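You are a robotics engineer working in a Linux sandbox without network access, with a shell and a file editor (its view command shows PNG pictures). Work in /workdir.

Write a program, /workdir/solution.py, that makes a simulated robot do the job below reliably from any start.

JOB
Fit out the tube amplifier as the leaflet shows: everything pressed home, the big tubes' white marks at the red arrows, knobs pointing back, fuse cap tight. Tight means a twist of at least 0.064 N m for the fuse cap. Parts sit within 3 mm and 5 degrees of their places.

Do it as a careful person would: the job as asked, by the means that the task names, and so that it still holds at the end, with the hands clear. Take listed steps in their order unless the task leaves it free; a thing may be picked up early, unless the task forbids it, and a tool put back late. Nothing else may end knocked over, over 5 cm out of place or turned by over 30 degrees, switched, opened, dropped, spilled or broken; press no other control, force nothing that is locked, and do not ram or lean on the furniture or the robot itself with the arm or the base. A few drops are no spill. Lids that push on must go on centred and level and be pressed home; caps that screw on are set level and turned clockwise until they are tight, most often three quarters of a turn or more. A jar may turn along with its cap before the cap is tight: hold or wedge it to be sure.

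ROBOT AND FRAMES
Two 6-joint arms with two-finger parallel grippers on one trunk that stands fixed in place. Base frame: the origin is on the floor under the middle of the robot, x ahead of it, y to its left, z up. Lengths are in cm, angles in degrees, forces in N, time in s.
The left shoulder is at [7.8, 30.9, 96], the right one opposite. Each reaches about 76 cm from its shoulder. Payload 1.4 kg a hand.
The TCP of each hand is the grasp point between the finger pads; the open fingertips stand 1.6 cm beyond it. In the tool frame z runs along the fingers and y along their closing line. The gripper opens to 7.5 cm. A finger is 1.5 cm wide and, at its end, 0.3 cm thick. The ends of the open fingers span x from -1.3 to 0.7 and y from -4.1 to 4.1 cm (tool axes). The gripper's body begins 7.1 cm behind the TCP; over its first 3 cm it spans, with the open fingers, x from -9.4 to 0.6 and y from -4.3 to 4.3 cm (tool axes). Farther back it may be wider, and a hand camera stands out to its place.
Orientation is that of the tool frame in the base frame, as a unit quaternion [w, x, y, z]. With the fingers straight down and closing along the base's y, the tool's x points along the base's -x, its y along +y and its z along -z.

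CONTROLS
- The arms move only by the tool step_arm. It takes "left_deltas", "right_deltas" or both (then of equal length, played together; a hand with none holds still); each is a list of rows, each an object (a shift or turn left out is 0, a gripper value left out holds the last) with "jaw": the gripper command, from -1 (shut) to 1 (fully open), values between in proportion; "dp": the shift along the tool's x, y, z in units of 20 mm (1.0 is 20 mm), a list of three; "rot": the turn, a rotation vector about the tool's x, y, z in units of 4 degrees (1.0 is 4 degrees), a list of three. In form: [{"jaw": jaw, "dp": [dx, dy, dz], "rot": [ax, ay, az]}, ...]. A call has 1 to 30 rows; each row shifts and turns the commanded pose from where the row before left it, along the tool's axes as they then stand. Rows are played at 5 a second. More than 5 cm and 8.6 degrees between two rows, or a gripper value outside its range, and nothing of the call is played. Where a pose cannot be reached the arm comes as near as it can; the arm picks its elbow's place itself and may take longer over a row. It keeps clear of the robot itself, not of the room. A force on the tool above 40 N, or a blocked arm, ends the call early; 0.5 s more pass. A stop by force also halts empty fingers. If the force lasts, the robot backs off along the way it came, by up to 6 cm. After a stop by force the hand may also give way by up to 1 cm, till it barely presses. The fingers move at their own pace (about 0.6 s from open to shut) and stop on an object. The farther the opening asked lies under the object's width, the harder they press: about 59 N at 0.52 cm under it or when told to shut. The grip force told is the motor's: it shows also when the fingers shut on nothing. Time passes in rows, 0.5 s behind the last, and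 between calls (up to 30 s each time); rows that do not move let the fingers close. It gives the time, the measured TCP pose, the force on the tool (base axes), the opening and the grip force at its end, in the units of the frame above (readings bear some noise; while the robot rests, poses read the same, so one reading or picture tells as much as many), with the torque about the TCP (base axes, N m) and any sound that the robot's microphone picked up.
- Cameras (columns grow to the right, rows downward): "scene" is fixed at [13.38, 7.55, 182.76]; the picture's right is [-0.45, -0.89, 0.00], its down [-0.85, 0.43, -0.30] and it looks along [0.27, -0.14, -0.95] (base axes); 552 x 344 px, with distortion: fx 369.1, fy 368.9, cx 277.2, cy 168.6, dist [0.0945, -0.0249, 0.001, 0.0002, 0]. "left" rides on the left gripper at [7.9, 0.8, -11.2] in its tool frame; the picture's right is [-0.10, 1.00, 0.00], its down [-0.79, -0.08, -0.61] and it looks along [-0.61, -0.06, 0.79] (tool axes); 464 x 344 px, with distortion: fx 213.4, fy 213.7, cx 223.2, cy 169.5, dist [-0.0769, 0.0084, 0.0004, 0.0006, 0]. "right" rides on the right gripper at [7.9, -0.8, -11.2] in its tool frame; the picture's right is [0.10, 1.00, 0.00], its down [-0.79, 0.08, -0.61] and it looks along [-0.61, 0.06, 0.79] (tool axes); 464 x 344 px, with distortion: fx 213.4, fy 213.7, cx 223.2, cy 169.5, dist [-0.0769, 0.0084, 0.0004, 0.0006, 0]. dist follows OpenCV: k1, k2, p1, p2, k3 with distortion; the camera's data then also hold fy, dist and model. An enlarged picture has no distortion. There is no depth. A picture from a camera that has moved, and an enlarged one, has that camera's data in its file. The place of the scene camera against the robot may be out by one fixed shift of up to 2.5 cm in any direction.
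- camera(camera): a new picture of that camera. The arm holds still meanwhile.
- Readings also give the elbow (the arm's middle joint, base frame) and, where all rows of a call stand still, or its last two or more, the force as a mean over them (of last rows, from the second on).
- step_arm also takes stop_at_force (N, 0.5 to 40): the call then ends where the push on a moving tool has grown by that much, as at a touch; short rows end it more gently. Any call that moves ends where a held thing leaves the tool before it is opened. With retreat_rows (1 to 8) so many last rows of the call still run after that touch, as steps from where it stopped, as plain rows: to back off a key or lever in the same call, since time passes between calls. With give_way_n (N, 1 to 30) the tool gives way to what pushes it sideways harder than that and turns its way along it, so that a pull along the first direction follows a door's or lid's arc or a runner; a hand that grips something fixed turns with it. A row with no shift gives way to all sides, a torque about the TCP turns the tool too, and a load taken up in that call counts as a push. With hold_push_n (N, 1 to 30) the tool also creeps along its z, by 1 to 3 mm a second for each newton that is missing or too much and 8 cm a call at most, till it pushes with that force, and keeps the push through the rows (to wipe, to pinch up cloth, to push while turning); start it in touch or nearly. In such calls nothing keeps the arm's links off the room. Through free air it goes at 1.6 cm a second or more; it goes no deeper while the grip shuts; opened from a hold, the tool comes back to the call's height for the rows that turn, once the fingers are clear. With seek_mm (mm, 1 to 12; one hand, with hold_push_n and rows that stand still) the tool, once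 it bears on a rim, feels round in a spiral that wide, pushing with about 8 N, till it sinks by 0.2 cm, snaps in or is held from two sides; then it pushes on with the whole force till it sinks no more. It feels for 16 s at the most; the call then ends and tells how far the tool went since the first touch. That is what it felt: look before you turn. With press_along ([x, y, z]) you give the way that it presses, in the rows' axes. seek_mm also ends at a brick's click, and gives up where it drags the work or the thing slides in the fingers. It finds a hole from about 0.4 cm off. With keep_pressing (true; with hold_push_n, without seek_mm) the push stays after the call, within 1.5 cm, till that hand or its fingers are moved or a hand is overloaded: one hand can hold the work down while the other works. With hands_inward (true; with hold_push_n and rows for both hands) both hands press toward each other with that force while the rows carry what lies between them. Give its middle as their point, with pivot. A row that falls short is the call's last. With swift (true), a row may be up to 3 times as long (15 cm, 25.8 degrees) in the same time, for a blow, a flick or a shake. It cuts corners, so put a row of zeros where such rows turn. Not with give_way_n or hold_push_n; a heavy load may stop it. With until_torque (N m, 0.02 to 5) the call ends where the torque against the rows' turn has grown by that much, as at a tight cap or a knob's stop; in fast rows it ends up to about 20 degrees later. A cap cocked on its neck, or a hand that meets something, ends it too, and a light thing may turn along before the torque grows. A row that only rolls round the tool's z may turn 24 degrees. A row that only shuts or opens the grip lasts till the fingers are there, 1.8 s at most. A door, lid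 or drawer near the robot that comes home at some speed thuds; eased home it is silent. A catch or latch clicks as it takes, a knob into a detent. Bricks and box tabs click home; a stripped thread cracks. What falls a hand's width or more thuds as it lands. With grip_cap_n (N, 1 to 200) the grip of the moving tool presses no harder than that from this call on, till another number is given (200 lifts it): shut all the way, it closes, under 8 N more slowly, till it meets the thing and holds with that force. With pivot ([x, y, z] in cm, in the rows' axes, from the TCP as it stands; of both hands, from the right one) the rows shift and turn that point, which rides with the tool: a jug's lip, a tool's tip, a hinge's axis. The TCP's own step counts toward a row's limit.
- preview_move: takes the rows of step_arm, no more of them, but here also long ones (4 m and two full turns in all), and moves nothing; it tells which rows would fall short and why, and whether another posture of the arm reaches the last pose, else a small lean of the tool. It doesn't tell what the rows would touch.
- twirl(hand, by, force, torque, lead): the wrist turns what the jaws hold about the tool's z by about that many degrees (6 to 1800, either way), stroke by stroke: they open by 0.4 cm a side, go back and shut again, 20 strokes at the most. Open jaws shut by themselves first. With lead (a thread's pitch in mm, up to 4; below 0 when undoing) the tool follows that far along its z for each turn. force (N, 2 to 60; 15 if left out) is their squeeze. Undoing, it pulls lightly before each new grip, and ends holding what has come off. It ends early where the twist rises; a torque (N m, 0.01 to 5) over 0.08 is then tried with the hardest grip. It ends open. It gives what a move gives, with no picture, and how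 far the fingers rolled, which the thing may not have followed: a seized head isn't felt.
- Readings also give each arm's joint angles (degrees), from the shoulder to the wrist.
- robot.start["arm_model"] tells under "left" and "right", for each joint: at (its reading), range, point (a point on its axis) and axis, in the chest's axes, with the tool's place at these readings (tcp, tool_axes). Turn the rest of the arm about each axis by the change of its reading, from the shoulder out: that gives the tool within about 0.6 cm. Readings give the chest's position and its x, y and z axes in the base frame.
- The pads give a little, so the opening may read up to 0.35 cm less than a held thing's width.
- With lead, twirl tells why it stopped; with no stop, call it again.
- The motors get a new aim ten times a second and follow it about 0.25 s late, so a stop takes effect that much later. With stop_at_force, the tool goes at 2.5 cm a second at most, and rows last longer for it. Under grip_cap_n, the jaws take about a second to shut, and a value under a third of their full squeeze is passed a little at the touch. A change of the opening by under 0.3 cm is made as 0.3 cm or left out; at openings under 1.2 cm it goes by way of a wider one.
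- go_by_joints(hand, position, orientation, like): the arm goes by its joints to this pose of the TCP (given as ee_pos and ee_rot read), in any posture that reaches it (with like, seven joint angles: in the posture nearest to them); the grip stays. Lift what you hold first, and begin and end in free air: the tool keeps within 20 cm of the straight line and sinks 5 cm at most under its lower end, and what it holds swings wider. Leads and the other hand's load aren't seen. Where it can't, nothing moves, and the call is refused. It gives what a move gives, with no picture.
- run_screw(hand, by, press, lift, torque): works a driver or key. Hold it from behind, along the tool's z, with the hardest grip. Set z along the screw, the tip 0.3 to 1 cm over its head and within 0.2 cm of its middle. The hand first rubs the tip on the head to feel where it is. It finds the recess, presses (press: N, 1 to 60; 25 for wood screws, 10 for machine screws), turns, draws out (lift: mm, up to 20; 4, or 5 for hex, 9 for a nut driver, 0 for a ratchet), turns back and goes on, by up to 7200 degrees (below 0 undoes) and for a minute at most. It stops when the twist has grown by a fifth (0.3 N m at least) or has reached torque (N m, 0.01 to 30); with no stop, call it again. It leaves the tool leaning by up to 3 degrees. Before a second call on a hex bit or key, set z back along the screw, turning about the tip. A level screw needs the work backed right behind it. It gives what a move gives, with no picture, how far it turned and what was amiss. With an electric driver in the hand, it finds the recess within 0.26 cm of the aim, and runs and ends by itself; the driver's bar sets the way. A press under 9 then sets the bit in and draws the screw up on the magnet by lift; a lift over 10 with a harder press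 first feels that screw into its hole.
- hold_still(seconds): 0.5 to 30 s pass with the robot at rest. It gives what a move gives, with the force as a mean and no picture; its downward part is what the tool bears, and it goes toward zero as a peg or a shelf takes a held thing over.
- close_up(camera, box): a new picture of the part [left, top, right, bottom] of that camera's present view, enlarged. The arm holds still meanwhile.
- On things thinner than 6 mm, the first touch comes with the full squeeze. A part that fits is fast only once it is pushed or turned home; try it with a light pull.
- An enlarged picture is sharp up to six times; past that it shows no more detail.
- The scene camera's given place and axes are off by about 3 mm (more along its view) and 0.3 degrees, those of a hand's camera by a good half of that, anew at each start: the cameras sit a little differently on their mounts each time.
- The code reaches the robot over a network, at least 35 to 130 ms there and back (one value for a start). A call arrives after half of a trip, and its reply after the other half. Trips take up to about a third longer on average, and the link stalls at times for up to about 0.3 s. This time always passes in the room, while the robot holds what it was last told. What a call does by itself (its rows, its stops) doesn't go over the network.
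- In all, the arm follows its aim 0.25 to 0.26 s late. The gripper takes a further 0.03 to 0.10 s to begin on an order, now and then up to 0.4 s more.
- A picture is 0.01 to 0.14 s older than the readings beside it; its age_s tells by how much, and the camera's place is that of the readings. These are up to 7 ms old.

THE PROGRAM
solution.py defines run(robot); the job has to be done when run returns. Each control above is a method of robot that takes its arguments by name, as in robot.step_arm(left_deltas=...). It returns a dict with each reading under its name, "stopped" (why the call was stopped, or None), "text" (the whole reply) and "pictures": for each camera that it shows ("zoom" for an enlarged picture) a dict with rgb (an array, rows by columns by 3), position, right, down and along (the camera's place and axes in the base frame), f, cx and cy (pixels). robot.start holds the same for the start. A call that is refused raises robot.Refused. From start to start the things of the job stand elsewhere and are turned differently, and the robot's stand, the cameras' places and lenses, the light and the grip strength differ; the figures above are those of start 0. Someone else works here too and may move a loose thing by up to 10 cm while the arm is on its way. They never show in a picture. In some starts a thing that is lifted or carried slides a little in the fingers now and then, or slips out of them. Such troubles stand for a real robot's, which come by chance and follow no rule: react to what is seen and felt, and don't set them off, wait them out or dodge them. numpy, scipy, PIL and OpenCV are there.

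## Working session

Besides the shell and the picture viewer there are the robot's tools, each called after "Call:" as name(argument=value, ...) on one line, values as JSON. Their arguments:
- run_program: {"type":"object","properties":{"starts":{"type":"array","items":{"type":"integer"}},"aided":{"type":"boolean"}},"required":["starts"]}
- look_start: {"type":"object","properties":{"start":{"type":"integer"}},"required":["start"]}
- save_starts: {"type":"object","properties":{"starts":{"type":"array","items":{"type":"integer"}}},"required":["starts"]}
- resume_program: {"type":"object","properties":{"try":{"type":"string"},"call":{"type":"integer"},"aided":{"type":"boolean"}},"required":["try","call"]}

Start 0 reads:
clock: 0.0
left_ee_pos: [27.71, 44.1, 99.85]
left_ee_rot: [0.001, -0.002, 1.0, 0.005]
left_wrist_force: [0.2, 0.0, 1.3]
left_moment: [0.03, -0.01, 0.0]
left_gripper_width: 7.5
left_gripper_force: 0.2
left_joint angles: [-28.1, 5.1, 0.0, 95.0, 79.5, 90.5, -28.0]
left_elbow: [9.82, 32.0, 122.3]
right_ee_pos: [24.43, -48.07, 102.62]
right_ee_rot: [-0.001, 0.001, 1.0, -0.006]
right_wrist_force: [0.5, 1.1, -0.7]
right_moment: [-0.01, 0.03, 0.02]
right_gripper_width: 7.5
right_gripper_force: 0.0
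right_joint angles: [-37.9, 4.6, 0.0, 89.3, 85.8, 90.6, -37.9]
right_elbow: [9.2, -32.51, 122.27]
chest position: [-0.0, 0.0, 96.0]
chest axes: [[1.0, -0.0004, 0.0], [0.0004, 1.0, 0.0], [0.0, 0.0, 1.0]]
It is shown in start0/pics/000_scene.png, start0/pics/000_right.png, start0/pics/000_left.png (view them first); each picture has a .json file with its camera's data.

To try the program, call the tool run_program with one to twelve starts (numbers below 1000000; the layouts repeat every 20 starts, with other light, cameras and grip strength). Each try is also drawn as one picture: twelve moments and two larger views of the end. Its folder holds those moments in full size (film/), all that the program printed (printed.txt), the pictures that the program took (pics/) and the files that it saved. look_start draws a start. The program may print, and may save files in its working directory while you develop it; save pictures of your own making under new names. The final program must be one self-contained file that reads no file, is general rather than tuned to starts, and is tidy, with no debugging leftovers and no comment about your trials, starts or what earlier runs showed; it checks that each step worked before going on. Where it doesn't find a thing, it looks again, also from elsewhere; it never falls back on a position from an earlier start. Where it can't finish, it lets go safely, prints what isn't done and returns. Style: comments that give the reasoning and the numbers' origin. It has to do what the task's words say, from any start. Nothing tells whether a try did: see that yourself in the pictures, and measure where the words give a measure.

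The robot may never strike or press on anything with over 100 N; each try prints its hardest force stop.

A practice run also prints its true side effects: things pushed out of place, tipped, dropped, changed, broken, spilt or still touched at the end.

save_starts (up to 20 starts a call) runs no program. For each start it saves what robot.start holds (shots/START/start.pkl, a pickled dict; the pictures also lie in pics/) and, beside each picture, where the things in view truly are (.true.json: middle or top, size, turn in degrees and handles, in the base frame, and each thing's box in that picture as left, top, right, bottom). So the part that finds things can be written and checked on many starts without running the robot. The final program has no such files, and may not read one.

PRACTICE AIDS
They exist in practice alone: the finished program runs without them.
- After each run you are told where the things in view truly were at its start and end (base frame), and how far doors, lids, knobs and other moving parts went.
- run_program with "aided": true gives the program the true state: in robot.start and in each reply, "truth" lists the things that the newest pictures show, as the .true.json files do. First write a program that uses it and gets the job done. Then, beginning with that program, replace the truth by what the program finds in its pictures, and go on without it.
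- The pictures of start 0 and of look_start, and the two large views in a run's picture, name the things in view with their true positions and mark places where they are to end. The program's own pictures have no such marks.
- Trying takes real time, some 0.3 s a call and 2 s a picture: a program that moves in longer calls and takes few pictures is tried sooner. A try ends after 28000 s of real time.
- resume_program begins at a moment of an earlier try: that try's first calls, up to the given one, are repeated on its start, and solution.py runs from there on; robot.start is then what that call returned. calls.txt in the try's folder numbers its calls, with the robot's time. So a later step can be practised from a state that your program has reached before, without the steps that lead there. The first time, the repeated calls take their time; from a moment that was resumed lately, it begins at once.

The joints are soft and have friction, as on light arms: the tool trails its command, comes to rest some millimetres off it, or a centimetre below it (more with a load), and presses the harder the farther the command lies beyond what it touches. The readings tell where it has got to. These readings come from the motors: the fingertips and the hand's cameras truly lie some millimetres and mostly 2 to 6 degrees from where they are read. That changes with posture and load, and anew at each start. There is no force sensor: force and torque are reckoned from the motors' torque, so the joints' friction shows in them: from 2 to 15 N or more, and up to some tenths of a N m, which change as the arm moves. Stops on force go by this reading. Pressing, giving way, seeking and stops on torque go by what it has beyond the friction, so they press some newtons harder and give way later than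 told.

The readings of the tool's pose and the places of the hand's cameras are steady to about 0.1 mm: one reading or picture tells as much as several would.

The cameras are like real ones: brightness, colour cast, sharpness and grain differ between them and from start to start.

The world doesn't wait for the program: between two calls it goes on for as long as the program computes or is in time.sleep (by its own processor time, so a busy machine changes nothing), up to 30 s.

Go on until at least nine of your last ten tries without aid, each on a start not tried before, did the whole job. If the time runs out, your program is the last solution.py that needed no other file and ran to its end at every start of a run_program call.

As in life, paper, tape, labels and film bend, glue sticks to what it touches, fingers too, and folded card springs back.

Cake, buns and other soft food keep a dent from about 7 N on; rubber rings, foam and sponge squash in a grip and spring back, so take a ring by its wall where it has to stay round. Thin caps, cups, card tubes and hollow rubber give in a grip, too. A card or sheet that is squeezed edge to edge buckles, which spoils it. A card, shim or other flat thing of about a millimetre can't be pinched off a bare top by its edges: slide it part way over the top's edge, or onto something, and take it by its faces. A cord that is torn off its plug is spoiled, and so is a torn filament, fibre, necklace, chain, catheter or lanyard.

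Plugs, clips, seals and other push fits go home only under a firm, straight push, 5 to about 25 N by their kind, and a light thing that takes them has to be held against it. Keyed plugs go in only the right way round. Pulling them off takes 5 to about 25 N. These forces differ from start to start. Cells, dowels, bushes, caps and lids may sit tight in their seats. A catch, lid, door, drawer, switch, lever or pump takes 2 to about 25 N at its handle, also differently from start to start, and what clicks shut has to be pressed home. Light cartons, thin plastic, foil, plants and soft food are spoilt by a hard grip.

```bash
cd /workdir; ls -laR . | head -50; cat start0/pics/*.json; nproc; free -g; python3 -V; python3 -c "import cv2, scipy, numpy; print(cv2.__version__, scipy.__version__, numpy.__version__)"; pip list 2>/dev/null
```

```text
.:
total 16
drwxr-xr-x  4 agent agent 4096 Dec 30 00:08 .
drwxr-xr-x 22 root  root  4096 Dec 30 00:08 ..
drwxr-xr-x  2 agent agent 4096 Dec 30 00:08 pics
drwxr-xr-x  3 agent agent 4096 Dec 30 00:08 start0

./pics:
total 8
drwxr-xr-x 2 agent agent 4096 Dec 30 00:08 .
drwxr-xr-x 4 agent agent 4096 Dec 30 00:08 ..

./start0:
total 12
drwxr-xr-x 3 agent agent 4096 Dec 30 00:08 .
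drwxr-xr-x 4 agent agent 4096 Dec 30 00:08 ..
drwxr-xr-x 2 agent agent 4096 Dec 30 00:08 pics

./start0/pics:
total 792
drwxr-xr-x 2 agent agent   4096 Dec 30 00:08 .
drwxr-xr-x 3 agent agent   4096 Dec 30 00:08 ..
-rw-r--r-- 1 agent agent    274 Jan  1  1970 000_left.json
-rw-r--r-- 1 agent agent 229413 Jan  1  1970 000_left.png
-rw-r--r-- 1 agent agent    273 Jan  1  1970 000_right.json
-rw-r--r-- 1 agent agent 258399 Jan  1  1970 000_right.png
-rw-r--r-- 1 agent agent    271 Jan  1  1970 000_scene.json
-rw-r--r-- 1 agent agent 292992 Jan  1  1970 000_scene.png
{"position": [19.79, 44.75, 111.02], "right": [0.0951, 0.9955, 0.0097], "down": [0.7857, -0.081, 0.6132], "along": [0.6112, -0.0507, -0.7899], "f": 213.4, "cx": 223.2, "cy": 169.5, "fy": 213.7, "dist": [-0.0769, 0.0084, 0.0004, 0.0006, 0], "model": "radial", "age_s": 0.134}{"position": [16.52, -48.73, 113.9], "right": [-0.0954, 0.9953, -0.0138], "down": [0.7876, 0.084, 0.6105], "along": [0.6088, 0.0474, -0.792], "f": 213.4, "cx": 223.2, "cy": 169.5, "fy": 213.7, "dist": [-0.0769, 0.0084, 0.0004, 0.0006, 0], "model": "radial", "age_s": 0.114}{"position": [13.38, 7.55, 182.76], "right": [-0.454, -0.891, 0.0], "down": [-0.8491, 0.4326, -0.3032], "along": [0.2702, -0.1377, -0.9529], "f": 369.1, "cx": 277.2, "cy": 168.6, "fy": 368.9, "dist": [0.0945, -0.0249, 0.001, 0.0002, 0], "model": "radial", "age_s": 0.111}2
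               total        used        free      shared  buff/cache   available
Mem:               3           0           3           0           0           3
Swap:              0           0           0
Python 3.13.15
4.12.0 1.16.1 2.3.5
```

View /workdir/start0/pics/000_scene.png

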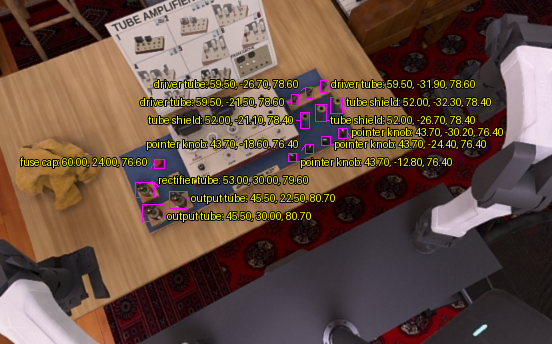

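View /workdir/start0/pics/000_right.png

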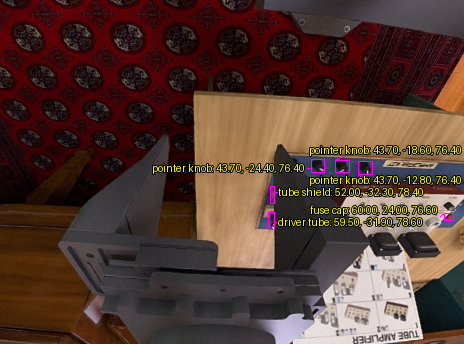

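View /workdir/start0/pics/000_left.png

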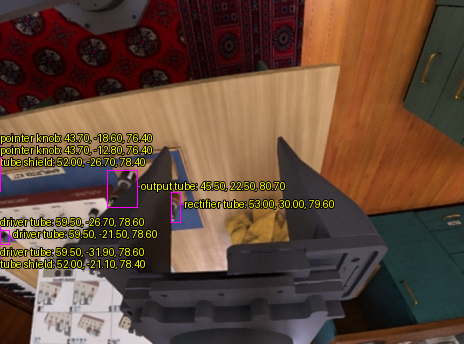

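Call:
save_starts(starts=[0,1,2,3,4,5,6,7,8,9,10,11,12,13,14,15,16,17,18,19])

```text
shots/0: start.pkl, pics/000_scene.true.json, pics/000_right.true.json, pics/000_left.true.json
shots/1: start.pkl, pics/000_scene.true.json, pics/000_right.true.json, pics/000_left.true.json
shots/2: start.pkl, pics/000_scene.true.json, pics/000_right.true.json, pics/000_left.true.json
shots/3: start.pkl, pics/000_scene.true.json, pics/000_right.true.json, pics/000_left.true.json
shots/4: start.pkl, pics/000_scene.true.json, pics/000_right.true.json, pics/000_left.true.json
shots/5: start.pkl, pics/000_scene.true.json, pics/000_right.true.json, pics/000_left.true.json
shots/6: start.pkl, pics/000_scene.true.json, pics/000_right.true.json, pics/000_left.true.json
shots/7: start.pkl, pics/000_scene.true.json, pics/000_right.true.json, pics/000_left.true.json
shots/8: start.pkl, pics/000_scene.true.json, pics/000_right.true.json, pics/000_left.true.json
shots/9: start.pkl, pics/000_scene.true.json, pics/000_right.true.json, pics/000_left.true.json
shots/10: start.pkl, pics/000_scene.true.json, pics/000_right.true.json, pics/000_left.true.json
shots/11: start.pkl, pics/000_scene.true.json, pics/000_right.true.json, pics/000_left.true.json
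shots/12: start.pkl, pics/000_scene.true.json, pics/000_right.true.json, pics/000_left.true.json
shots/13: start.pkl, pics/000_scene.true.json, pics/000_right.true.json, pics/000_left.true.json
shots/14: start.pkl, pics/000_scene.true.json, pics/000_right.true.json, pics/000_left.true.json
shots/15: start.pkl, pics/000_scene.true.json, pics/000_right.true.json, pics/000_left.true.json
shots/16: start.pkl, pics/000_scene.true.json, pics/000_right.true.json, pics/000_left.true.json
shots/17: start.pkl, pics/000_scene.true.json, pics/000_right.true.json, pics/000_left.true.json
shots/18: start.pkl, pics/000_scene.true.json, pics/000_right.true.json, pics/000_left.true.json
shots/19: start.pkl, pics/000_scene.true.json, pics/000_right.true.json, pics/000_left.true.json
```

Call:
look_start(start=1)

```text
clock: 0.0
left_ee_pos: [30.68, 13.14, 100.19]
left_ee_rot: [0.003, 0.003, 1.0, -0.004]
left_wrist_force: [0.0, -0.2, -0.1]
left_moment: [0.03, 0.0, 0.01]
left_gripper_width: 7.5
left_gripper_force: 0.0
left_joint angles: [30.0, 13.8, 0.0, 84.1, 81.6, 89.7, 29.7]
left_elbow: [13.21, 25.8, 121.6]
right_ee_pos: [24.64, -48.09, 99.96]
right_ee_rot: [-0.001, 0.002, 1.0, -0.006]
right_wrist_force: [-0.4, 0.4, -0.4]
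right_moment: [0.02, 0.0, 0.02]
right_gripper_width: 7.5
right_gripper_force: 0.1
right_joint angles: [-37.8, 4.3, 0.0, 95.7, 79.6, 90.6, -37.6]
right_elbow: [9.09, -32.41, 122.3]
chest position: [0.0, 0.0, 96.0]
chest axes: [[1.0, -0.0004, 0.0], [0.0004, 1.0, 0.0], [0.0, 0.0, 1.0]]
pictures: runs/002_start1/pics/000_scene.png, runs/002_start1/pics/000_right.png, runs/002_start1/pics/000_left.png
```

```bash
cd /workdir; cat shots/0/pics/000_scene.true.json; echo; python3 -c "
import pickle
d=pickle.load(open('shots/0/start.pkl','rb'))
for k,v in d.items():
    if k=='pictures':
        for c,p in v.items(): print(c,{a:(b if a!='rgb' else b.shape) for a,b in p.items()})
    else: print(k,repr(v))
"
```

```text
{"time_s": 0.0, "things": [{"name": "rectifier tube", "centre": [53.0, 30.0, 79.6], "size": [3.3, 3.3, 8.0], "yaw": -55.0, "tilt": 0, "foot_top_z": [75.6, 83.6], "box": [135, 182, 154, 197]}, {"name": "output tube", "centre": [45.5, 22.5, 80.7], "size": [3.3, 3.3, 10.2], "yaw": -140.0, "tilt": 0, "foot_top_z": [75.6, 85.8], "box": [169, 191, 187, 208]}, {"name": "output tube", "centre": [45.5, 30.0, 80.7], "size": [3.3, 3.3, 10.2], "yaw": -70.0, "tilt": 0, "foot_top_z": [75.6, 85.8], "box": [142, 204, 163, 221]}, {"name": "driver tube", "centre": [59.5, -21.5, 78.6], "size": [2.0, 2.0, 5.4], "yaw": -90.0, "tilt": 0, "foot_top_z": [75.9, 81.3], "box": [291, 94, 298, 105]}, {"name": "driver tube", "centre": [59.5, -26.7, 78.6], "size": [2.0, 2.0, 5.4], "yaw": -90.0, "tilt": 0, "foot_top_z": [75.9, 81.3], "box": [305, 87, 313, 98]}, {"name": "driver tube", "centre": [59.5, -31.9, 78.6], "size": [2.0, 2.0, 5.4], "yaw": -90.0, "tilt": 0, "foot_top_z": [75.9, 81.3], "box": [320, 80, 327, 92]}, {"name": "tube shield", "centre": [52.0, -21.1, 78.4], "size": [2.6, 2.5, 6.0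], "yaw": -90.0, "tilt": 0, "foot_top_z": [75.4, 81.4], "box": [300, 112, 309, 128]}, {"name": "tube shield", "centre": [52.0, -26.7, 78.4], "size": [2.6, 2.5, 6.0], "yaw": -90.0, "tilt": 0, "foot_top_z": [75.4, 81.4], "box": [315, 104, 326, 121]}, {"name": "tube shield", "centre": [52.0, -32.3, 78.4], "size": [2.6, 2.5, 6.0], "yaw": -90.0, "tilt": 0, "foot_top_z": [75.4, 81.4], "box": [330, 97, 342, 113]}, {"name": "fuse cap", "centre": [60.0, 24.0, 76.6], "size": [2.1, 2.1, 2.4], "yaw": -90.0, "tilt": 0, "foot_top_z": [75.4, 77.8], "box": [154, 159, 164, 168]}, {"name": "pointer knob", "centre": [43.7, -12.8, 76.4], "size": [2.5, 2.4, 2.0], "yaw": -65.0, "tilt": 0, "foot_top_z": [75.4, 77.4], "box": [288, 153, 296, 161]}, {"name": "pointer knob", "centre": [43.7, -18.6, 76.4], "size": [2.5, 2.4, 2.0], "yaw": -130.0, "tilt": 0, "foot_top_z": [75.4, 77.4], "box": [305, 144, 313, 153]}, {"name": "pointer knob", "centre": [43.7, -24.4, 76.4], "size": [2.5, 2.4, 2.0], "yaw": -25.0, "tilt": 0, "foot_top_z": [75.4, 77.4], "box": [321, 136, 330, 145]}, {"name": "pointer knob", "centre": [43.7, -30.2, 76.4], "size": [2.5, 2.4, 2.0], "yaw": -105.0, "tilt": 0, "foot_top_z": [75.4, 77.4], "box": [338, 128, 347, 138]}]}
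stopped None
text 'clock: 0.0\nleft_ee_pos: [27.71, 44.1, 99.85]\nleft_ee_rot: [0.001, -0.002, 1.0, 0.005]\nleft_wrist_force: [0.2, 0.0, 1.3]\nleft_moment: [0.03, -0.01, 0.0]\nleft_gripper_width: 7.5\nleft_gripper_force: 0.2\nleft_joint angles: [-28.1, 5.1, 0.0, 95.0, 79.5, 90.5, -28.0]\nleft_elbow: [9.82, 32.0, 122.3]\nright_ee_pos: [24.43, -48.07, 102.62]\nright_ee_rot: [-0.001, 0.001, 1.0, -0.006]\nright_wrist_force: [0.5, 1.1, -0.7]\nright_moment: [-0.01, 0.03, 0.02]\nright_gripper_width: 7.5\nright_gripper_force: 0.0\nright_joint angles: [-37.9, 4.6, 0.0, 89.3, 85.8, 90.6, -37.9]\nright_elbow: [9.2, -32.51, 122.27]\nchest position: [-0.0, 0.0, 96.0]\nchest axes: [[1.0, -0.0004, 0.0], [0.0004, 1.0, 0.0], [0.0, 0.0, 1.0]]'
clock 0.0
left_ee_pos [27.71, 44.1, 99.85]
left_ee_rot [0.001, -0.002, 1.0, 0.005]
left_wrist_force [0.2, 0.0, 1.3]
left_moment [0.03, -0.01, 0.0]
left_gripper_width 7.5
left_gripper_force 0.2
left_joint angles [-28.1, 5.1, 0.0, 95.0, 79.5, 90.5, -28.0]
left_elbow [9.82, 32.0, 122.3]
right_ee_pos [24.43, -48.07, 102.62]
right_ee_rot [-0.001, 0.001, 1.0, -0.006]
right_wrist_force [0.5, 1.1, -0.7]
right_moment [-0.01, 0.03, 0.02]
right_gripper_width 7.5
right_gripper_force 0.0
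right_joint angles [-37.9, 4.6, 0.0, 89.3, 85.8, 90.6, -37.9]
right_elbow [9.2, -32.51, 122.27]
chest position [-0.0, 0.0, 96.0]
chest axes [[1.0, -0.0004, 0.0], [0.0004, 1.0, 0.0], [0.0, 0.0, 1.0]]
scene {'position': array([ 13.38,   7.55, 182.76]), 'right': array([-0.454, -0.891,  0.   ]), 'down': array([-0.8491,  0.4326, -0.3032]), 'along': array([ 0.2702, -0.1377, -0.9529]), 'f': 369.1, 'cx': 277.2, 'cy': 168.6, 'fy': 368.9, 'dist': array([ 0.0945, -0.0249,  0.001 ,  0.0002,  0.    ]), 'model': 'radial', 'age_s': 0.111, 'rgb': (344, 552, 3)}
right {'position': array([ 16.52, -48.73, 113.9 ]), 'right': array([-0.0954,  0.9953, -0.0138]), 'down': array([0.7876, 0.084 , 0.6105]), 'along': array([ 0.6088,  0.0474, -0.792 ]), 'f': 213.4, 'cx': 223.2, 'cy': 169.5, 'fy': 213.7, 'dist': array([-0.0769,  0.0084,  0.0004,  0.0006,  0.    ]), 'model': 'radial', 'age_s': 0.114, 'rgb': (344, 464, 3)}
left {'position': array([ 19.79,  44.75, 111.02]), 'right': array([0.0951, 0.9955, 0.0097]), 'down': array([ 0.7857, -0.081 ,  0.6132]), 'along': array([ 0.6112, -0.0507, -0.7899]), 'f': 213.4, 'cx': 223.2, 'cy': 169.5, 'fy': 213.7, 'dist': array([-0.0769,  0.0084,  0.0004,  0.0006,  0.    ]), 'model': 'radial', 'age_s': 0.134, 'rgb': (344, 464, 3)}
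arm_model {'left': {'at': [-28.15, 5.1, 0.0, 95.04, 79.51, 90.5, -27.96], 'range': [[-148.0, 173.0], [-88.0, 118.0], [0.0, 0.0], [2.0, 175.0], [-88.0, 88.0], [2.0, 178.0], [-118.0, 118.0]], 'point': [[6.0, 30.0, -4.09], [7.76, 30.94, 0.0], [7.76, 30.94, 0.0], [9.84, 32.05, 26.3], [32.03, 43.92, 27.88], [35.55, 45.81, 20.51], [32.07, 43.98, 16.95]], 'axis': [[0.0, 0.0, -1.0], [-0.4717, 0.8817, 0.0], [0.0, 0.0, 0.0], [-0.4717, 0.8817, 0.0], [-0.4717, 0.8817, 0.0], [0.8817, 0.4717, 0.0059], [-0.0011, -0.0105, 0.9999]], 'slides': [False, False, False, False, False, False, False], 'tcp': [27.69, 44.11, 3.85], 'tool_axes': [[-1.0, -0.0033, -0.0012], [-0.0034, 0.9999, 0.0105], [0.0011, 0.0105, -0.9999]]}, 'right': {'at': [-37.94, 4.6, 0.0, 89.25, 85.76, 90.63, -37.89], 'range': [[-148.0, 173.0], [-88.0, 118.0], [0.0, 0.0], [2.0, 175.0], [-88.0, 88.0], [2.0, 178.0], [-118.0, 118.0]], 'point': [[6.0, -30.0, -4.09], [7.58, -31.23, 0.0], [7.58, -31.23, 0.0], [9.25, -32.53, 26.32], [28.84, -47.81, 30.66], [32.0, -50.27, 23.28], [28.88, -47.89, 19.73]], 'axis': [[0.0, 0.0, 1.0], [0.6149, 0.7886, 0.0], [0.0, 0.0, 0.0], [0.6149, 0.7886, 0.0], [0.6149, 0.7886, 0.0], [-0.7886, 0.6149, -0.0067], [-0.0015, -0.0129, -0.9999]], 'slides': [False, False, False, False, False, False, False], 'tcp': [24.46, -48.05, 6.63], 'tool_axes': [[-1.0, 0.0011, 0.0015], [0.001, 0.9999, -0.0129], [-0.0015, -0.0129, -0.9999]]}}
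```

```bash
cd /workdir; mkdir -p v; python3 -c "
from PIL import Image
for g in range(3):
  W=Image.new('RGB',(552*3,344*3))
  for i in range(9):
    s=g*9+i
    if s<20: W.paste(Image.open(f'shots/{s}/pics/000_scene.png'),((i%3)*552,(i//3)*344))
  W.save(f'v/all{g}.png')
"
```

```text
(no output)
```

View /workdir/v/all0.png

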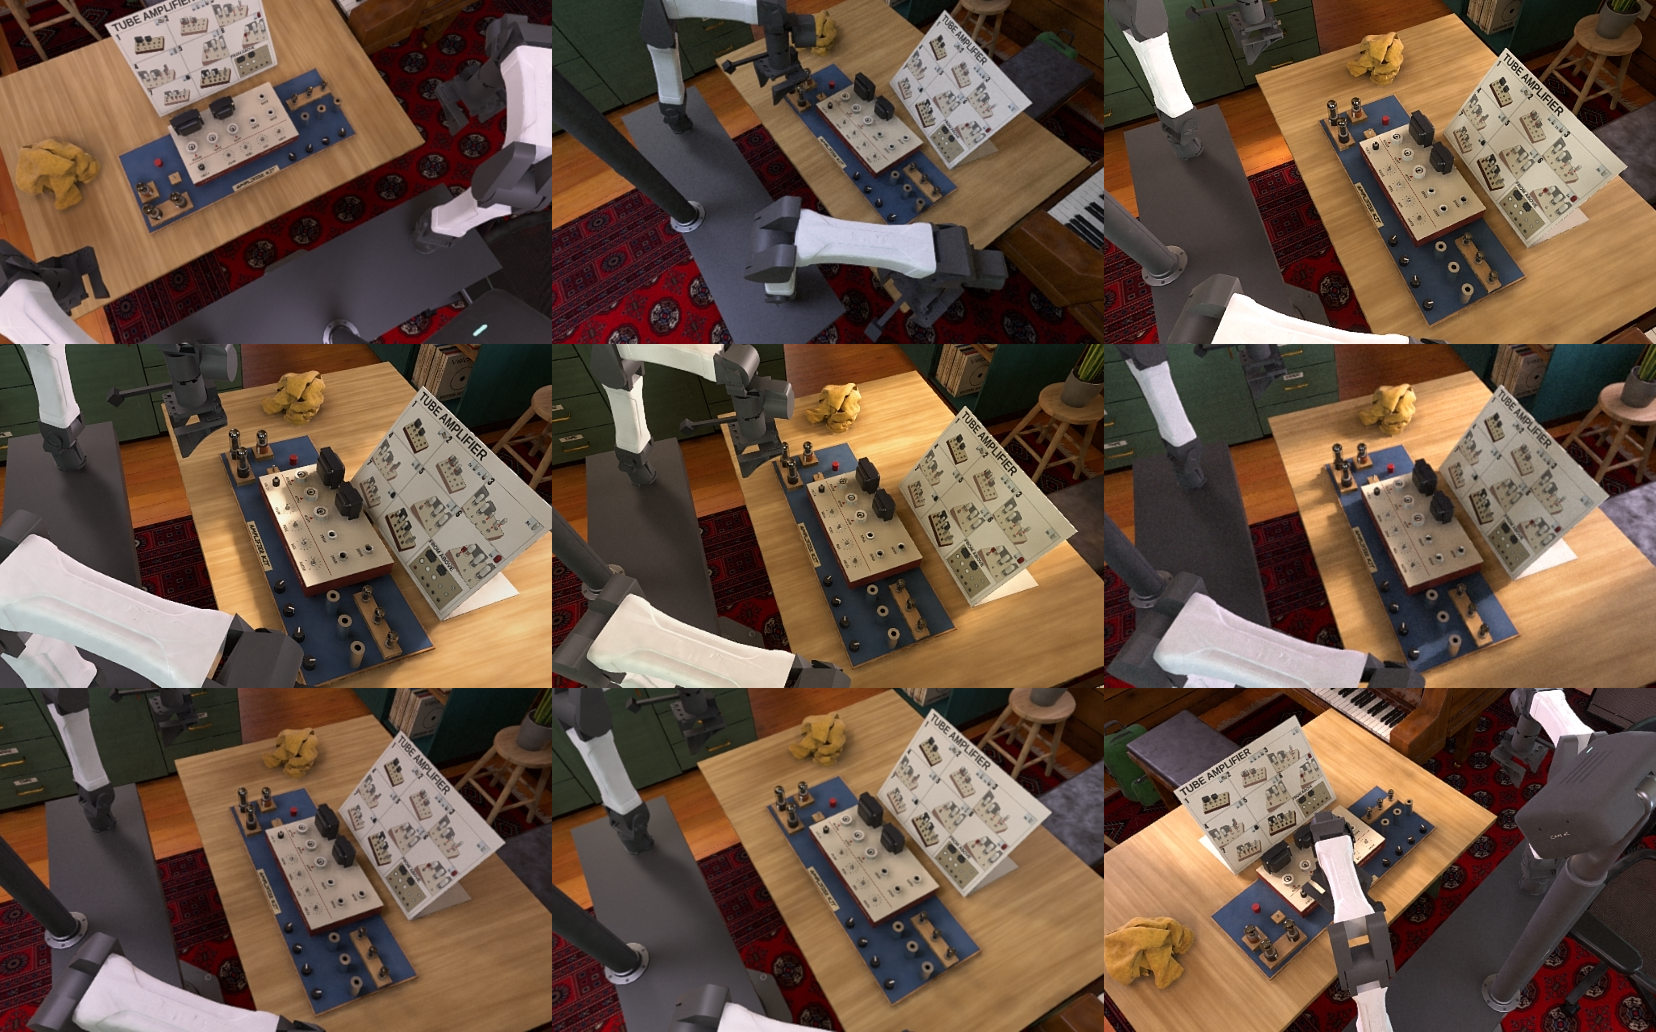

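```bash
cd /workdir; python3 -c "
import json,pickle,numpy as np
for s in range(20):
    t=json.load(open(f'shots/{s}/pics/000_scene.true.json'))['things']
    d=pickle.load(open(f'shots/{s}/start.pkl','rb'))
    print(s,len(t),d['pictures']['scene']['position'],d['pictures']['scene']['f'],d['pictures']['scene']['rgb'].shape,d['pictures']['left']['f'],d['pictures']['left']['rgb'].shape,d['left_ee_pos'],d['right_ee_pos'],d['chest position'])
    print('   ',' '.join(f\"{x['name'][:3]}({x['centre'][0]},{x['centre'][1]},{x['centre'][2]};{x['yaw']})\" for x in t))
"
```

```text
0 14 [ 13.38   7.55 182.76] 369.1 (344, 552, 3) 213.4 (344, 464, 3) [27.71, 44.1, 99.85] [24.43, -48.07, 102.62] [-0.0, 0.0, 96.0]
    rec(53.0,30.0,79.6;-55.0) out(45.5,22.5,80.7;-140.0) out(45.5,30.0,80.7;-70.0) dri(59.5,-21.5,78.6;-90.0) dri(59.5,-26.7,78.6;-90.0) dri(59.5,-31.9,78.6;-90.0) tub(52.0,-21.1,78.4;-90.0) tub(52.0,-26.7,78.4;-90.0) tub(52.0,-32.3,78.4;-90.0) fus(60.0,24.0,76.6;-90.0) poi(43.7,-12.8,76.4;-65.0) poi(43.7,-18.6,76.4;-130.0) poi(43.7,-24.4,76.4;-25.0) poi(43.7,-30.2,76.4;-105.0)
1 16 [  9.15 -46.75 169.82] 321.8 (344, 552, 3) 213.4 (344, 464, 3) [30.68, 13.14, 100.19] [24.64, -48.09, 99.96] [0.0, 0.0, 96.0]
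    rec(53.0,30.0,79.6;-55.0) out(45.5,22.5,80.7;-140.0) out(45.5,30.0,80.7;-70.0) dri(59.5,-21.5,78.6;-90.0) dri(59.5,-26.7,78.6;-90.0) dri(59.5,-31.9,78.6;-90.0) tub(52.0,-21.1,78.4;-90.0) tub(52.0,-26.7,78.4;-90.0) tub(52.0,-32.3,78.4;-90.0) fus(60.0,24.0,76.6;-90.0) poi(43.7,-12.8,76.4;-65.0) poi(43.7,-18.6,76.4;-130.0) poi(43.7,-24.4,76.4;-25.0) poi(43.7,-30.2,76.4;-105.0) amp(55.0,0.0,75.7;-90.0) amp(58.0,0.0,81.2;-90.0)
2 14 [ 20.84 -51.75 170.36] 403.5 (344, 552, 3) 213.4 (344, 464, 3) [27.86, 44.19, 99.89] [24.61, -48.15, 99.95] [0.03, 0.0, 96.02]
    rec(53.0,30.0,79.6;-55.0) out(45.5,22.5,80.7;-140.0) out(45.5,30.0,80.7;-70.0) dri(59.5,-21.5,78.6;-90.0) dri(59.5,-26.7,78.6;-90.0) dri(59.5,-31.9,78.6;-90.0) tub(52.0,-21.1,78.4;-90.0) tub(52.0,-26.7,78.4;-90.0) tub(52.0,-32.3,78.4;-90.0) fus(60.0,24.0,76.6;-90.0) poi(43.7,-12.8,76.4;-65.0) poi(43.7,-18.6,76.4;-130.0) poi(43.7,-24.4,76.4;-25.0) poi(43.7,-30.2,76.4;-105.0)
3 16 [ 26.99 -63.79 160.71] 449.5 (344, 552, 3) 213.4 (344, 464, 3) [30.63, 13.14, 100.14] [24.69, -48.25, 99.97] [0.02, -0.0, 96.01]
    rec(53.0,30.0,79.6;-55.0) out(45.5,22.5,80.7;-140.0) out(45.5,30.0,80.7;-70.0) dri(59.5,-21.5,78.6;-90.0) dri(59.5,-26.7,78.6;-90.0) dri(59.5,-31.9,78.6;-90.0) tub(52.0,-21.1,78.4;-90.0) tub(52.0,-26.7,78.4;-90.0) tub(52.0,-32.3,78.4;-90.0) fus(60.0,24.0,76.6;-90.0) poi(43.7,-12.8,76.4;-65.0) poi(43.7,-18.6,76.4;-130.0) poi(43.7,-24.4,76.4;-25.0) poi(43.7,-30.2,76.4;-105.0) amp(55.0,0.0,75.7;-90.0) amp(58.0,0.0,81.2;-90.0)
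4 16 [ 27.87 -57.8  167.97] 394.0 (344, 552, 3) 213.4 (344, 464, 3) [31.08, 12.12, 100.21] [24.66, -48.09, 99.97] [-0.01, 0.0, 95.98]
    rec(53.0,30.0,79.6;-55.0) out(45.5,22.5,80.7;-140.0) out(45.5,30.0,80.7;-70.0) dri(59.5,-21.5,78.6;-90.0) dri(59.5,-26.7,78.6;-90.0) dri(59.5,-31.9,78.6;-90.0) tub(52.0,-21.1,78.4;-90.0) tub(52.0,-26.7,78.4;-90.0) tub(52.0,-32.3,78.4;-90.0) fus(60.0,24.0,76.6;-90.0) poi(43.7,-12.8,76.4;-65.0) poi(43.7,-18.6,76.4;-130.0) poi(43.7,-24.4,76.4;-25.0) poi(43.7,-30.2,76.4;-105.0) amp(55.0,0.0,75.7;-90.0) amp(58.0,0.0,81.2;-90.0)
5 14 [ 24.07 -58.07 167.03] 411.0 (344, 552, 3) 213.4 (344, 464, 3) [27.73, 44.16, 99.99] [24.83, -48.52, 100.06] [0.02, 0.0, 96.0]
    rec(53.0,30.0,79.6;-55.0) out(45.5,22.5,80.7;-140.0) out(45.5,30.0,80.7;-70.0) dri(59.5,-21.5,78.6;-90.0) dri(59.5,-26.7,78.6;-90.0) dri(59.5,-31.9,78.6;-90.0) tub(52.0,-21.1,78.4;-90.0) tub(52.0,-26.7,78.4;-90.0) tub(52.0,-32.3,78.4;-90.0) fus(60.0,24.0,76.6;-90.0) poi(43.7,-12.8,76.4;-65.0) poi(43.7,-18.6,76.4;-130.0) poi(43.7,-24.4,76.4;-25.0) poi(43.7,-30.2,76.4;-105.0)
6 14 [ 25.36 -55.14 168.68] 391.5 (344, 552, 3) 213.4 (344, 464, 3) [27.64, 44.1, 99.94] [24.35, -47.91, 100.28] [-0.0, 0.01, 96.02]
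    rec(53.0,30.0,79.6;-55.0) out(45.5,22.5,80.7;-140.0) out(45.5,30.0,80.7;-70.0) dri(59.5,-21.5,78.6;-90.0) dri(59.5,-26.7,78.6;-90.0) dri(59.5,-31.9,78.6;-90.0) tub(52.0,-21.1,78.4;-90.0) tub(52.0,-26.7,78.4;-90.0) tub(52.0,-32.3,78.4;-90.0) fus(60.0,24.0,76.6;-90.0) poi(43.7,-12.8,76.4;-65.0) poi(43.7,-18.6,76.4;-130.0) poi(43.7,-24.4,76.4;-25.0) poi(43.7,-30.2,76.4;-105.0)
7 14 [ 17.89 -47.39 172.01] 399.3 (344, 552, 3) 213.4 (344, 464, 3) [27.76, 44.18, 99.77] [24.67, -48.25, 100.24] [0.01, -0.01, 96.01]
    rec(53.0,30.0,79.6;-55.0) out(45.5,22.5,80.7;-140.0) out(45.5,30.0,80.7;-70.0) dri(59.5,-21.5,78.6;-90.0) dri(59.5,-26.7,78.6;-90.0) dri(59.5,-31.9,78.6;-90.0) tub(52.0,-21.1,78.4;-90.0) tub(52.0,-26.7,78.4;-90.0) tub(52.0,-32.3,78.4;-90.0) fus(60.0,24.0,76.6;-90.0) poi(43.7,-12.8,76.4;-65.0) poi(43.7,-18.6,76.4;-130.0) poi(43.7,-24.4,76.4;-25.0) poi(43.7,-30.2,76.4;-105.0)
8 16 [ -7.18  44.22 194.85] 458.5 (344, 552, 3) 213.4 (344, 464, 3) [30.83, 12.71, 100.16] [24.81, -48.6, 100.01] [0.01, -0.0, 95.99]
    rec(53.0,30.0,79.6;-55.0) out(45.5,22.5,80.7;-140.0) out(45.5,30.0,80.7;-70.0) dri(59.5,-21.5,78.6;-90.0) dri(59.5,-26.7,78.6;-90.0) dri(59.5,-31.9,78.6;-90.0) tub(52.0,-21.1,78.4;-90.0) tub(52.0,-26.7,78.4;-90.0) tub(52.0,-32.3,78.4;-90.0) fus(60.0,24.0,76.6;-90.0) poi(43.7,-12.8,76.4;-65.0) poi(43.7,-18.6,76.4;-130.0) poi(43.7,-24.4,76.4;-25.0) poi(43.7,-30.2,76.4;-105.0) amp(55.0,0.0,75.7;-90.0) amp(58.0,0.0,81.2;-90.0)
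9 15 [  7.42  43.32 167.16] 439.1 (344, 552, 3) 213.4 (344, 464, 3) [27.74, 44.13, 99.9] [24.69, -48.08, 99.93] [-0.01, 0.01, 96.0]
    car(53.5,21.5,77.0;-90.0) rec(53.0,30.0,79.6;-55.0) out(45.5,22.5,80.7;-140.0) out(45.5,30.0,80.7;-70.0) dri(59.5,-21.5,78.6;-90.0) dri(59.5,-26.7,78.6;-90.0) dri(59.5,-31.9,78.6;-90.0) tub(52.0,-21.1,78.4;-90.0) tub(52.0,-26.7,78.4;-90.0) tub(52.0,-32.3,78.4;-90.0) fus(60.0,24.0,76.6;-90.0) poi(43.7,-12.8,76.4;-65.0) poi(43.7,-18.6,76.4;-130.0) poi(43.7,-24.4,76.4;-25.0) poi(43.7,-30.2,76.4;-105.0)
10 14 [ 14.36  45.76 169.58] 410.9 (344, 552, 3) 213.4 (344, 464, 3) [27.72, 44.12, 99.92] [24.78, -48.31, 99.99] [0.01, -0.01, 96.02]
    rec(53.0,30.0,79.6;-55.0) out(45.5,22.5,80.7;-140.0) out(45.5,30.0,80.7;-70.0) dri(59.5,-21.5,78.6;-90.0) dri(59.5,-26.7,78.6;-90.0) dri(59.5,-31.9,78.6;-90.0) tub(52.0,-21.1,78.4;-90.0) tub(52.0,-26.7,78.4;-90.0) tub(52.0,-32.3,78.4;-90.0) fus(60.0,24.0,76.6;-90.0) poi(43.7,-12.8,76.4;-65.0) poi(43.7,-18.6,76.4;-130.0) poi(43.7,-24.4,76.4;-25.0) poi(43.7,-30.2,76.4;-105.0)
11 14 [ 27.67 -75.44 152.17] 432.3 (344, 552, 3) 213.4 (344, 464, 3) [27.69, 44.14, 100.02] [24.73, -48.18, 100.05] [-0.01, 0.0, 96.01]
    rec(53.0,30.0,79.6;-55.0) out(45.5,22.5,80.7;-140.0) out(45.5,30.0,80.7;-70.0) dri(59.5,-21.5,78.6;-90.0) dri(59.5,-26.7,78.6;-90.0) dri(59.5,-31.9,78.6;-90.0) tub(52.0,-21.1,78.4;-90.0) tub(52.0,-26.7,78.4;-90.0) tub(52.0,-32.3,78.4;-90.0) fus(60.0,24.0,76.6;-90.0) poi(43.7,-12.8,76.4;-65.0) poi(43.7,-18.6,76.4;-130.0) poi(43.7,-24.4,76.4;-25.0) poi(43.7,-30.2,76.4;-105.0)
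12 14 [ 13.04 -50.74 168.94] 439.0 (344, 552, 3) 213.4 (344, 464, 3) [27.77, 44.19, 99.91] [24.45, -47.86, 102.35] [0.0, 0.01, 95.99]
    rec(53.0,30.0,79.6;-55.0) out(45.5,22.5,80.7;-140.0) out(45.5,30.0,80.7;-70.0) dri(59.5,-21.5,78.6;-90.0) dri(59.5,-26.7,78.6;-90.0) dri(59.5,-31.9,78.6;-90.0) tub(52.0,-21.1,78.4;-90.0) tub(52.0,-26.7,78.4;-90.0) tub(52.0,-32.3,78.4;-90.0) fus(60.0,24.0,76.6;-90.0) poi(43.7,-12.8,76.4;-65.0) poi(43.7,-18.6,76.4;-130.0) poi(43.7,-24.4,76.4;-25.0) poi(43.7,-30.2,76.4;-105.0)
13 14 [ 24.3  -60.06 165.61] 414.7 (344, 552, 3) 213.4 (344, 464, 3) [27.63, 44.08, 99.89] [24.72, -48.24, 100.05] [0.01, 0.0, 96.02]
    rec(53.0,30.0,79.6;-55.0) out(45.5,22.5,80.7;-140.0) out(45.5,30.0,80.7;-70.0) dri(59.5,-21.5,78.6;-90.0) dri(59.5,-26.7,78.6;-90.0) dri(59.5,-31.9,78.6;-90.0) tub(52.0,-21.1,78.4;-90.0) tub(52.0,-26.7,78.4;-90.0) tub(52.0,-32.3,78.4;-90.0) fus(60.0,24.0,76.6;-90.0) poi(43.7,-12.8,76.4;-65.0) poi(43.7,-18.6,76.4;-130.0) poi(43.7,-24.4,76.4;-25.0) poi(43.7,-30.2,76.4;-105.0)
14 14 [ 26.88  -3.85 186.5 ] 393.8 (344, 552, 3) 213.4 (344, 464, 3) [27.59, 44.04, 99.84] [24.74, -48.21, 99.97] [-0.02, 0.01, 95.98]
    rec(53.0,30.0,79.6;-55.0) out(45.5,22.5,80.7;-140.0) out(45.5,30.0,80.7;-70.0) dri(59.5,-21.5,78.6;-90.0) dri(59.5,-26.7,78.6;-90.0) dri(59.5,-31.9,78.6;-90.0) tub(52.0,-21.1,78.4;-90.0) tub(52.0,-26.7,78.4;-90.0) tub(52.0,-32.3,78.4;-90.0) fus(60.0,24.0,76.6;-90.0) poi(43.7,-12.8,76.4;-65.0) poi(43.7,-18.6,76.4;-130.0) poi(43.7,-24.4,76.4;-25.0) poi(43.7,-30.2,76.4;-105.0)
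15 14 [ 16.65  92.59 176.68] 458.5 (344, 552, 3) 213.4 (344, 464, 3) [27.86, 44.09, 99.92] [24.78, -48.59, 100.07] [-0.01, -0.01, 96.0]
    rec(53.0,30.0,79.6;-55.0) out(45.5,22.5,80.7;-140.0) out(45.5,30.0,80.7;-70.0) dri(59.5,-21.5,78.6;-90.0) dri(59.5,-26.7,78.6;-90.0) dri(59.5,-31.9,78.6;-90.0) tub(52.0,-21.1,78.4;-90.0) tub(52.0,-26.7,78.4;-90.0) tub(52.0,-32.3,78.4;-90.0) fus(60.0,24.0,76.6;-90.0) poi(43.7,-12.8,76.4;-65.0) poi(43.7,-18.6,76.4;-130.0) poi(43.7,-24.4,76.4;-25.0) poi(43.7,-30.2,76.4;-105.0)
16 15 [ 25.45  62.85 161.04] 437.0 (344, 552, 3) 213.4 (344, 464, 3) [27.75, 44.17, 99.91] [24.45, -47.86, 102.75] [-0.0, 0.01, 96.02]
    car(53.5,21.5,77.0;-90.0) rec(53.0,30.0,79.6;-55.0) out(45.5,22.5,80.7;-140.0) out(45.5,30.0,80.7;-70.0) dri(59.5,-21.5,78.6;-90.0) dri(59.5,-26.7,78.6;-90.0) dri(59.5,-31.9,78.6;-90.0) tub(52.0,-21.1,78.4;-90.0) tub(52.0,-26.7,78.4;-90.0) tub(52.0,-32.3,78.4;-90.0) fus(60.0,24.0,76.6;-90.0) poi(43.7,-12.8,76.4;-65.0) poi(43.7,-18.6,76.4;-130.0) poi(43.7,-24.4,76.4;-25.0) poi(43.7,-30.2,76.4;-105.0)
17 16 [ 28.87 -66.64 160.92] 439.9 (344, 552, 3) 213.4 (344, 464, 3) [31.03, 12.76, 100.17] [24.89, -48.56, 100.05] [-0.0, -0.01, 96.01]
    rec(53.0,30.0,79.6;-55.0) out(45.5,22.5,80.7;-140.0) out(45.5,30.0,80.7;-70.0) dri(59.5,-21.5,78.6;-90.0) dri(59.5,-26.7,78.6;-90.0) dri(59.5,-31.9,78.6;-90.0) tub(52.0,-21.1,78.4;-90.0) tub(52.0,-26.7,78.4;-90.0) tub(52.0,-32.3,78.4;-90.0) fus(60.0,24.0,76.6;-90.0) poi(43.7,-12.8,76.4;-65.0) poi(43.7,-18.6,76.4;-130.0) poi(43.7,-24.4,76.4;-25.0) poi(43.7,-30.2,76.4;-105.0) amp(55.0,0.0,75.7;-90.0) amp(58.0,0.0,81.2;-90.0)
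18 14 [ 20.3  -51.32 170.21] 401.9 (344, 552, 3) 213.4 (344, 464, 3) [27.63, 44.1, 99.82] [24.74, -48.14, 102.85] [0.01, -0.0, 96.01]
    rec(53.0,30.0,79.6;-55.0) out(45.5,22.5,80.7;-140.0) out(45.5,30.0,80.7;-70.0) dri(59.5,-21.5,78.6;-90.0) dri(59.5,-26.7,78.6;-90.0) dri(59.5,-31.9,78.6;-90.0) tub(52.0,-21.1,78.4;-90.0) tub(52.0,-26.7,78.4;-90.0) tub(52.0,-32.3,78.4;-90.0) fus(60.0,24.0,76.6;-90.0) poi(43.7,-12.8,76.4;-65.0) poi(43.7,-18.6,76.4;-130.0) poi(43.7,-24.4,76.4;-25.0) poi(43.7,-30.2,76.4;-105.0)
19 14 [ 29.29 -80.56 143.89] 429.5 (344, 552, 3) 213.4 (344, 464, 3) [27.73, 44.26, 99.94] [24.64, -48.13, 99.96] [0.02, -0.0, 96.02]
    rec(53.0,30.0,79.6;-55.0) out(45.5,22.5,80.7;-140.0) out(45.5,30.0,80.7;-70.0) dri(59.5,-21.5,78.6;-90.0) dri(59.5,-26.7,78.6;-90.0) dri(59.5,-31.9,78.6;-90.0) tub(52.0,-21.1,78.4;-90.0) tub(52.0,-26.7,78.4;-90.0) tub(52.0,-32.3,78.4;-90.0) fus(60.0,24.0,76.6;-90.0) poi(43.7,-12.8,76.4;-65.0) poi(43.7,-18.6,76.4;-130.0) poi(43.7,-24.4,76.4;-25.0) poi(43.7,-30.2,76.4;-105.0)
```

```bash
cd /workdir; cat > solution.py <<'E'
import numpy as np
from PIL import Image
def run(robot):
    print([m for m in dir(robot) if not m.startswith('_')])
    for k,v in robot.start.items():
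        if k not in('pictures','arm_model','text'): print(k,v)
    for i,b in enumerate([[340,30,552,290],[370,40,470,140],[430,80,530,180],[340,100,440,200],[390,150,490,250],[420,200,520,300],[450,130,550,230],[240,90,420,260],[250,100,370,190],[280,160,400,250],[210,70,320,150],[280,230,440,344]]):
        r=robot.close_up(camera='scene',box=b)
        p=r['pictures']['zoom']
        print(b,p['rgb'].shape,{k:v for k,v in p.items() if k!='rgb'},r['clock'] if 'clock' in r else r['text'])
E
```

```text
(no output)
```

Call:
run_program(starts=[3], aided=true)

```text
start 3: the program ran to its end; ended at 1 s after 12 calls; force stops 0; side effects: none; picture: runs/003_start3/film.png
truly, at the start (base frame, cm): rectifier tube middle [53.0, 30.0, 79.6], turned -55.0 degrees; output tube middle [45.5, 22.5, 80.7], turned -140.0 degrees; output tube middle [45.5, 30.0, 80.7], turned -70.0 degrees; driver tube middle [59.5, -21.5, 78.6], turned -90.0 degrees; driver tube middle [59.5, -26.7, 78.6], turned -90.0 degrees; driver tube middle [59.5, -31.9, 78.6], turned -90.0 degrees; tube shield middle [52.0, -21.1, 78.4], turned -90.0 degrees; tube shield middle [52.0, -26.7, 78.4], turned -90.0 degrees; tube shield middle [52.0, -32.3, 78.4], turned -90.0 degrees; fuse cap middle [60.0, 24.0, 76.6], turned -90.0 degrees; pointer knob middle [43.7, -12.8, 76.4], turned -65.0 degrees; pointer knob middle [43.7, -18.6, 76.4], turned -130.0 degrees; pointer knob middle [43.7, -24.4, 76.4], turned -25.0 degrees; pointer knob middle [43.7, -30.2, 76.4], turned -105.0 degrees; amplifier kit board middle [55.0, 0.0, 75.7], turned -90.0 degrees; amplifier chassis middle [58.0, 0.0, 81.2], turned -90.0 degrees
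truly, at the end (base frame, cm): rectifier tube middle [53.0, 30.0, 79.6], turned -55.0 degrees; output tube middle [45.5, 22.5, 80.7], turned -140.0 degrees; output tube middle [45.5, 30.0, 80.7], turned -70.0 degrees; driver tube middle [59.5, -21.5, 78.6], turned -90.0 degrees; driver tube middle [59.5, -26.7, 78.6], turned -90.0 degrees; driver tube middle [59.5, -31.9, 78.6], turned -90.0 degrees; tube shield middle [52.0, -21.1, 78.4], turned -90.0 degrees; tube shield middle [52.0, -26.7, 78.4], turned -90.0 degrees; tube shield middle [52.0, -32.3, 78.4], turned -90.0 degrees; fuse cap middle [60.0, 24.0, 76.6], turned -90.0 degrees; pointer knob middle [43.7, -12.8, 76.4], turned -65.0 degrees; pointer knob middle [43.7, -18.6, 76.4], turned -130.0 degrees; pointer knob middle [43.7, -24.4, 76.4], turned -25.0 degrees; pointer knob middle [43.7, -30.2, 76.4], turned -105.0 degrees; amplifier kit board middle [55.0, 0.0, 75.7], turned -90.0 degrees; amplifier chassis middle [58.0, 0.0, 81.2], turned -90.0 degrees
47, 552, 3) {'position': array([ 26.99, -63.79, 160.71]), 'right': array([ 0.9479, -0.3185,  0.    ]), 'down': array([-0.2399, -0.7138, -0.658 ]), 'along': array([ 0.2096,  0.6237, -0.753 ]), 'f': 1569.8, 'cx': -283.7, 'cy': 64.7, 'age_s': 0.112} 3.49 times; it has an f, cx and cy of its own
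[420, 200, 520, 300] (347, 552, 3) {'position': array([ 26.99, -63.79, 160.71]), 'right': array([ 0.9479, -0.3185,  0.    ]), 'down': array([-0.2399, -0.7138, -0.658 ]), 'along': array([ 0.2096,  0.6237, -0.753 ]), 'f': 1578.8, 'cx': -386.7, 'cy': -107.4, 'age_s': 0.106} 3.51 times; it has an f, cx and cy of its own
[450, 130, 550, 230] (347, 552, 3) {'position': array([ 26.99, -63.79, 160.71]), 'right': array([ 0.9479, -0.3185,  0.    ]), 'down': array([-0.2399, -0.7138, -0.658 ]), 'along': array([ 0.2096,  0.6237, -0.753 ]), 'f': 1580.1, 'cx': -419.8, 'cy': 134.0, 'age_s': 0.123} 3.52 times; it has an f, cx and cy of its own
[240, 90, 420, 260] (347, 552, 3) {'position': array([ 26.99, -63.79, 160.71]), 'right': array([ 0.9479, -0.3185,  0.    ]), 'down': array([-0.2399, -0.7138, -0.658 ]), 'along': array([ 0.2096,  0.6237, -0.753 ]), 'f': 919.7, 'cx': 169.2, 'cy': 160.4, 'age_s': 0.116} 2.05 times; it has an f, cx and cy of its own
[250, 100, 370, 190] (347, 552, 3) {'position': array([ 26.99, -63.79, 160.71]), 'right': array([ 0.9479, -0.3185,  0.    ]), 'down': array([-0.2399, -0.7138, -0.658 ]), 'along': array([ 0.2096,  0.6237, -0.753 ]), 'f': 1734.1, 'cx': 150.0, 'cy': 264.0, 'age_s': 0.1} 3.86 times; it has an f, cx and cy of its own
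[280, 160, 400, 250] (347, 552, 3) {'position': array([ 26.99, -63.79, 160.71]), 'right': array([ 0.9479, -0.3185,  0.    ]), 'down': array([-0.2399, -0.7138, -0.658 ]), 'along': array([ 0.2096,  0.6237, -0.753 ]), 'f': 1735.7, 'cx': 35.0, 'cy': 33.1, 'age_s': 0.093} 3.86 times; it has an f, cx and cy of its own
[210, 70, 320, 150] (347, 552, 3) {'position': array([ 26.99, -63.79, 160.71]), 'right': array([ 0.9479, -0.3185,  0.    ]), 'down': array([-0.2399, -0.7138, -0.658 ]), 'along': array([ 0.2096,  0.6237, -0.753 ]), 'f': 1954.4, 'cx': 328.9, 'cy': 427.2, 'age_s': 0.11} 4.35 times; it has an f, cx and cy of its own
[280, 230, 440, 344] (347, 552, 3) {'position': array([ 26.99, -63.79, 160.71]), 'right': array([ 0.9479, -0.3185,  0.    ]), 'down': array([-0.2399, -0.7138, -0.658 ]), 'along': array([ 0.2096,  0.6237, -0.753 ]), 'f': 1385.9, 'cx': 24.1, 'cy': -186.6, 'age_s': 0.093} 3.08 times; it has an f, cx and cy of its own
```

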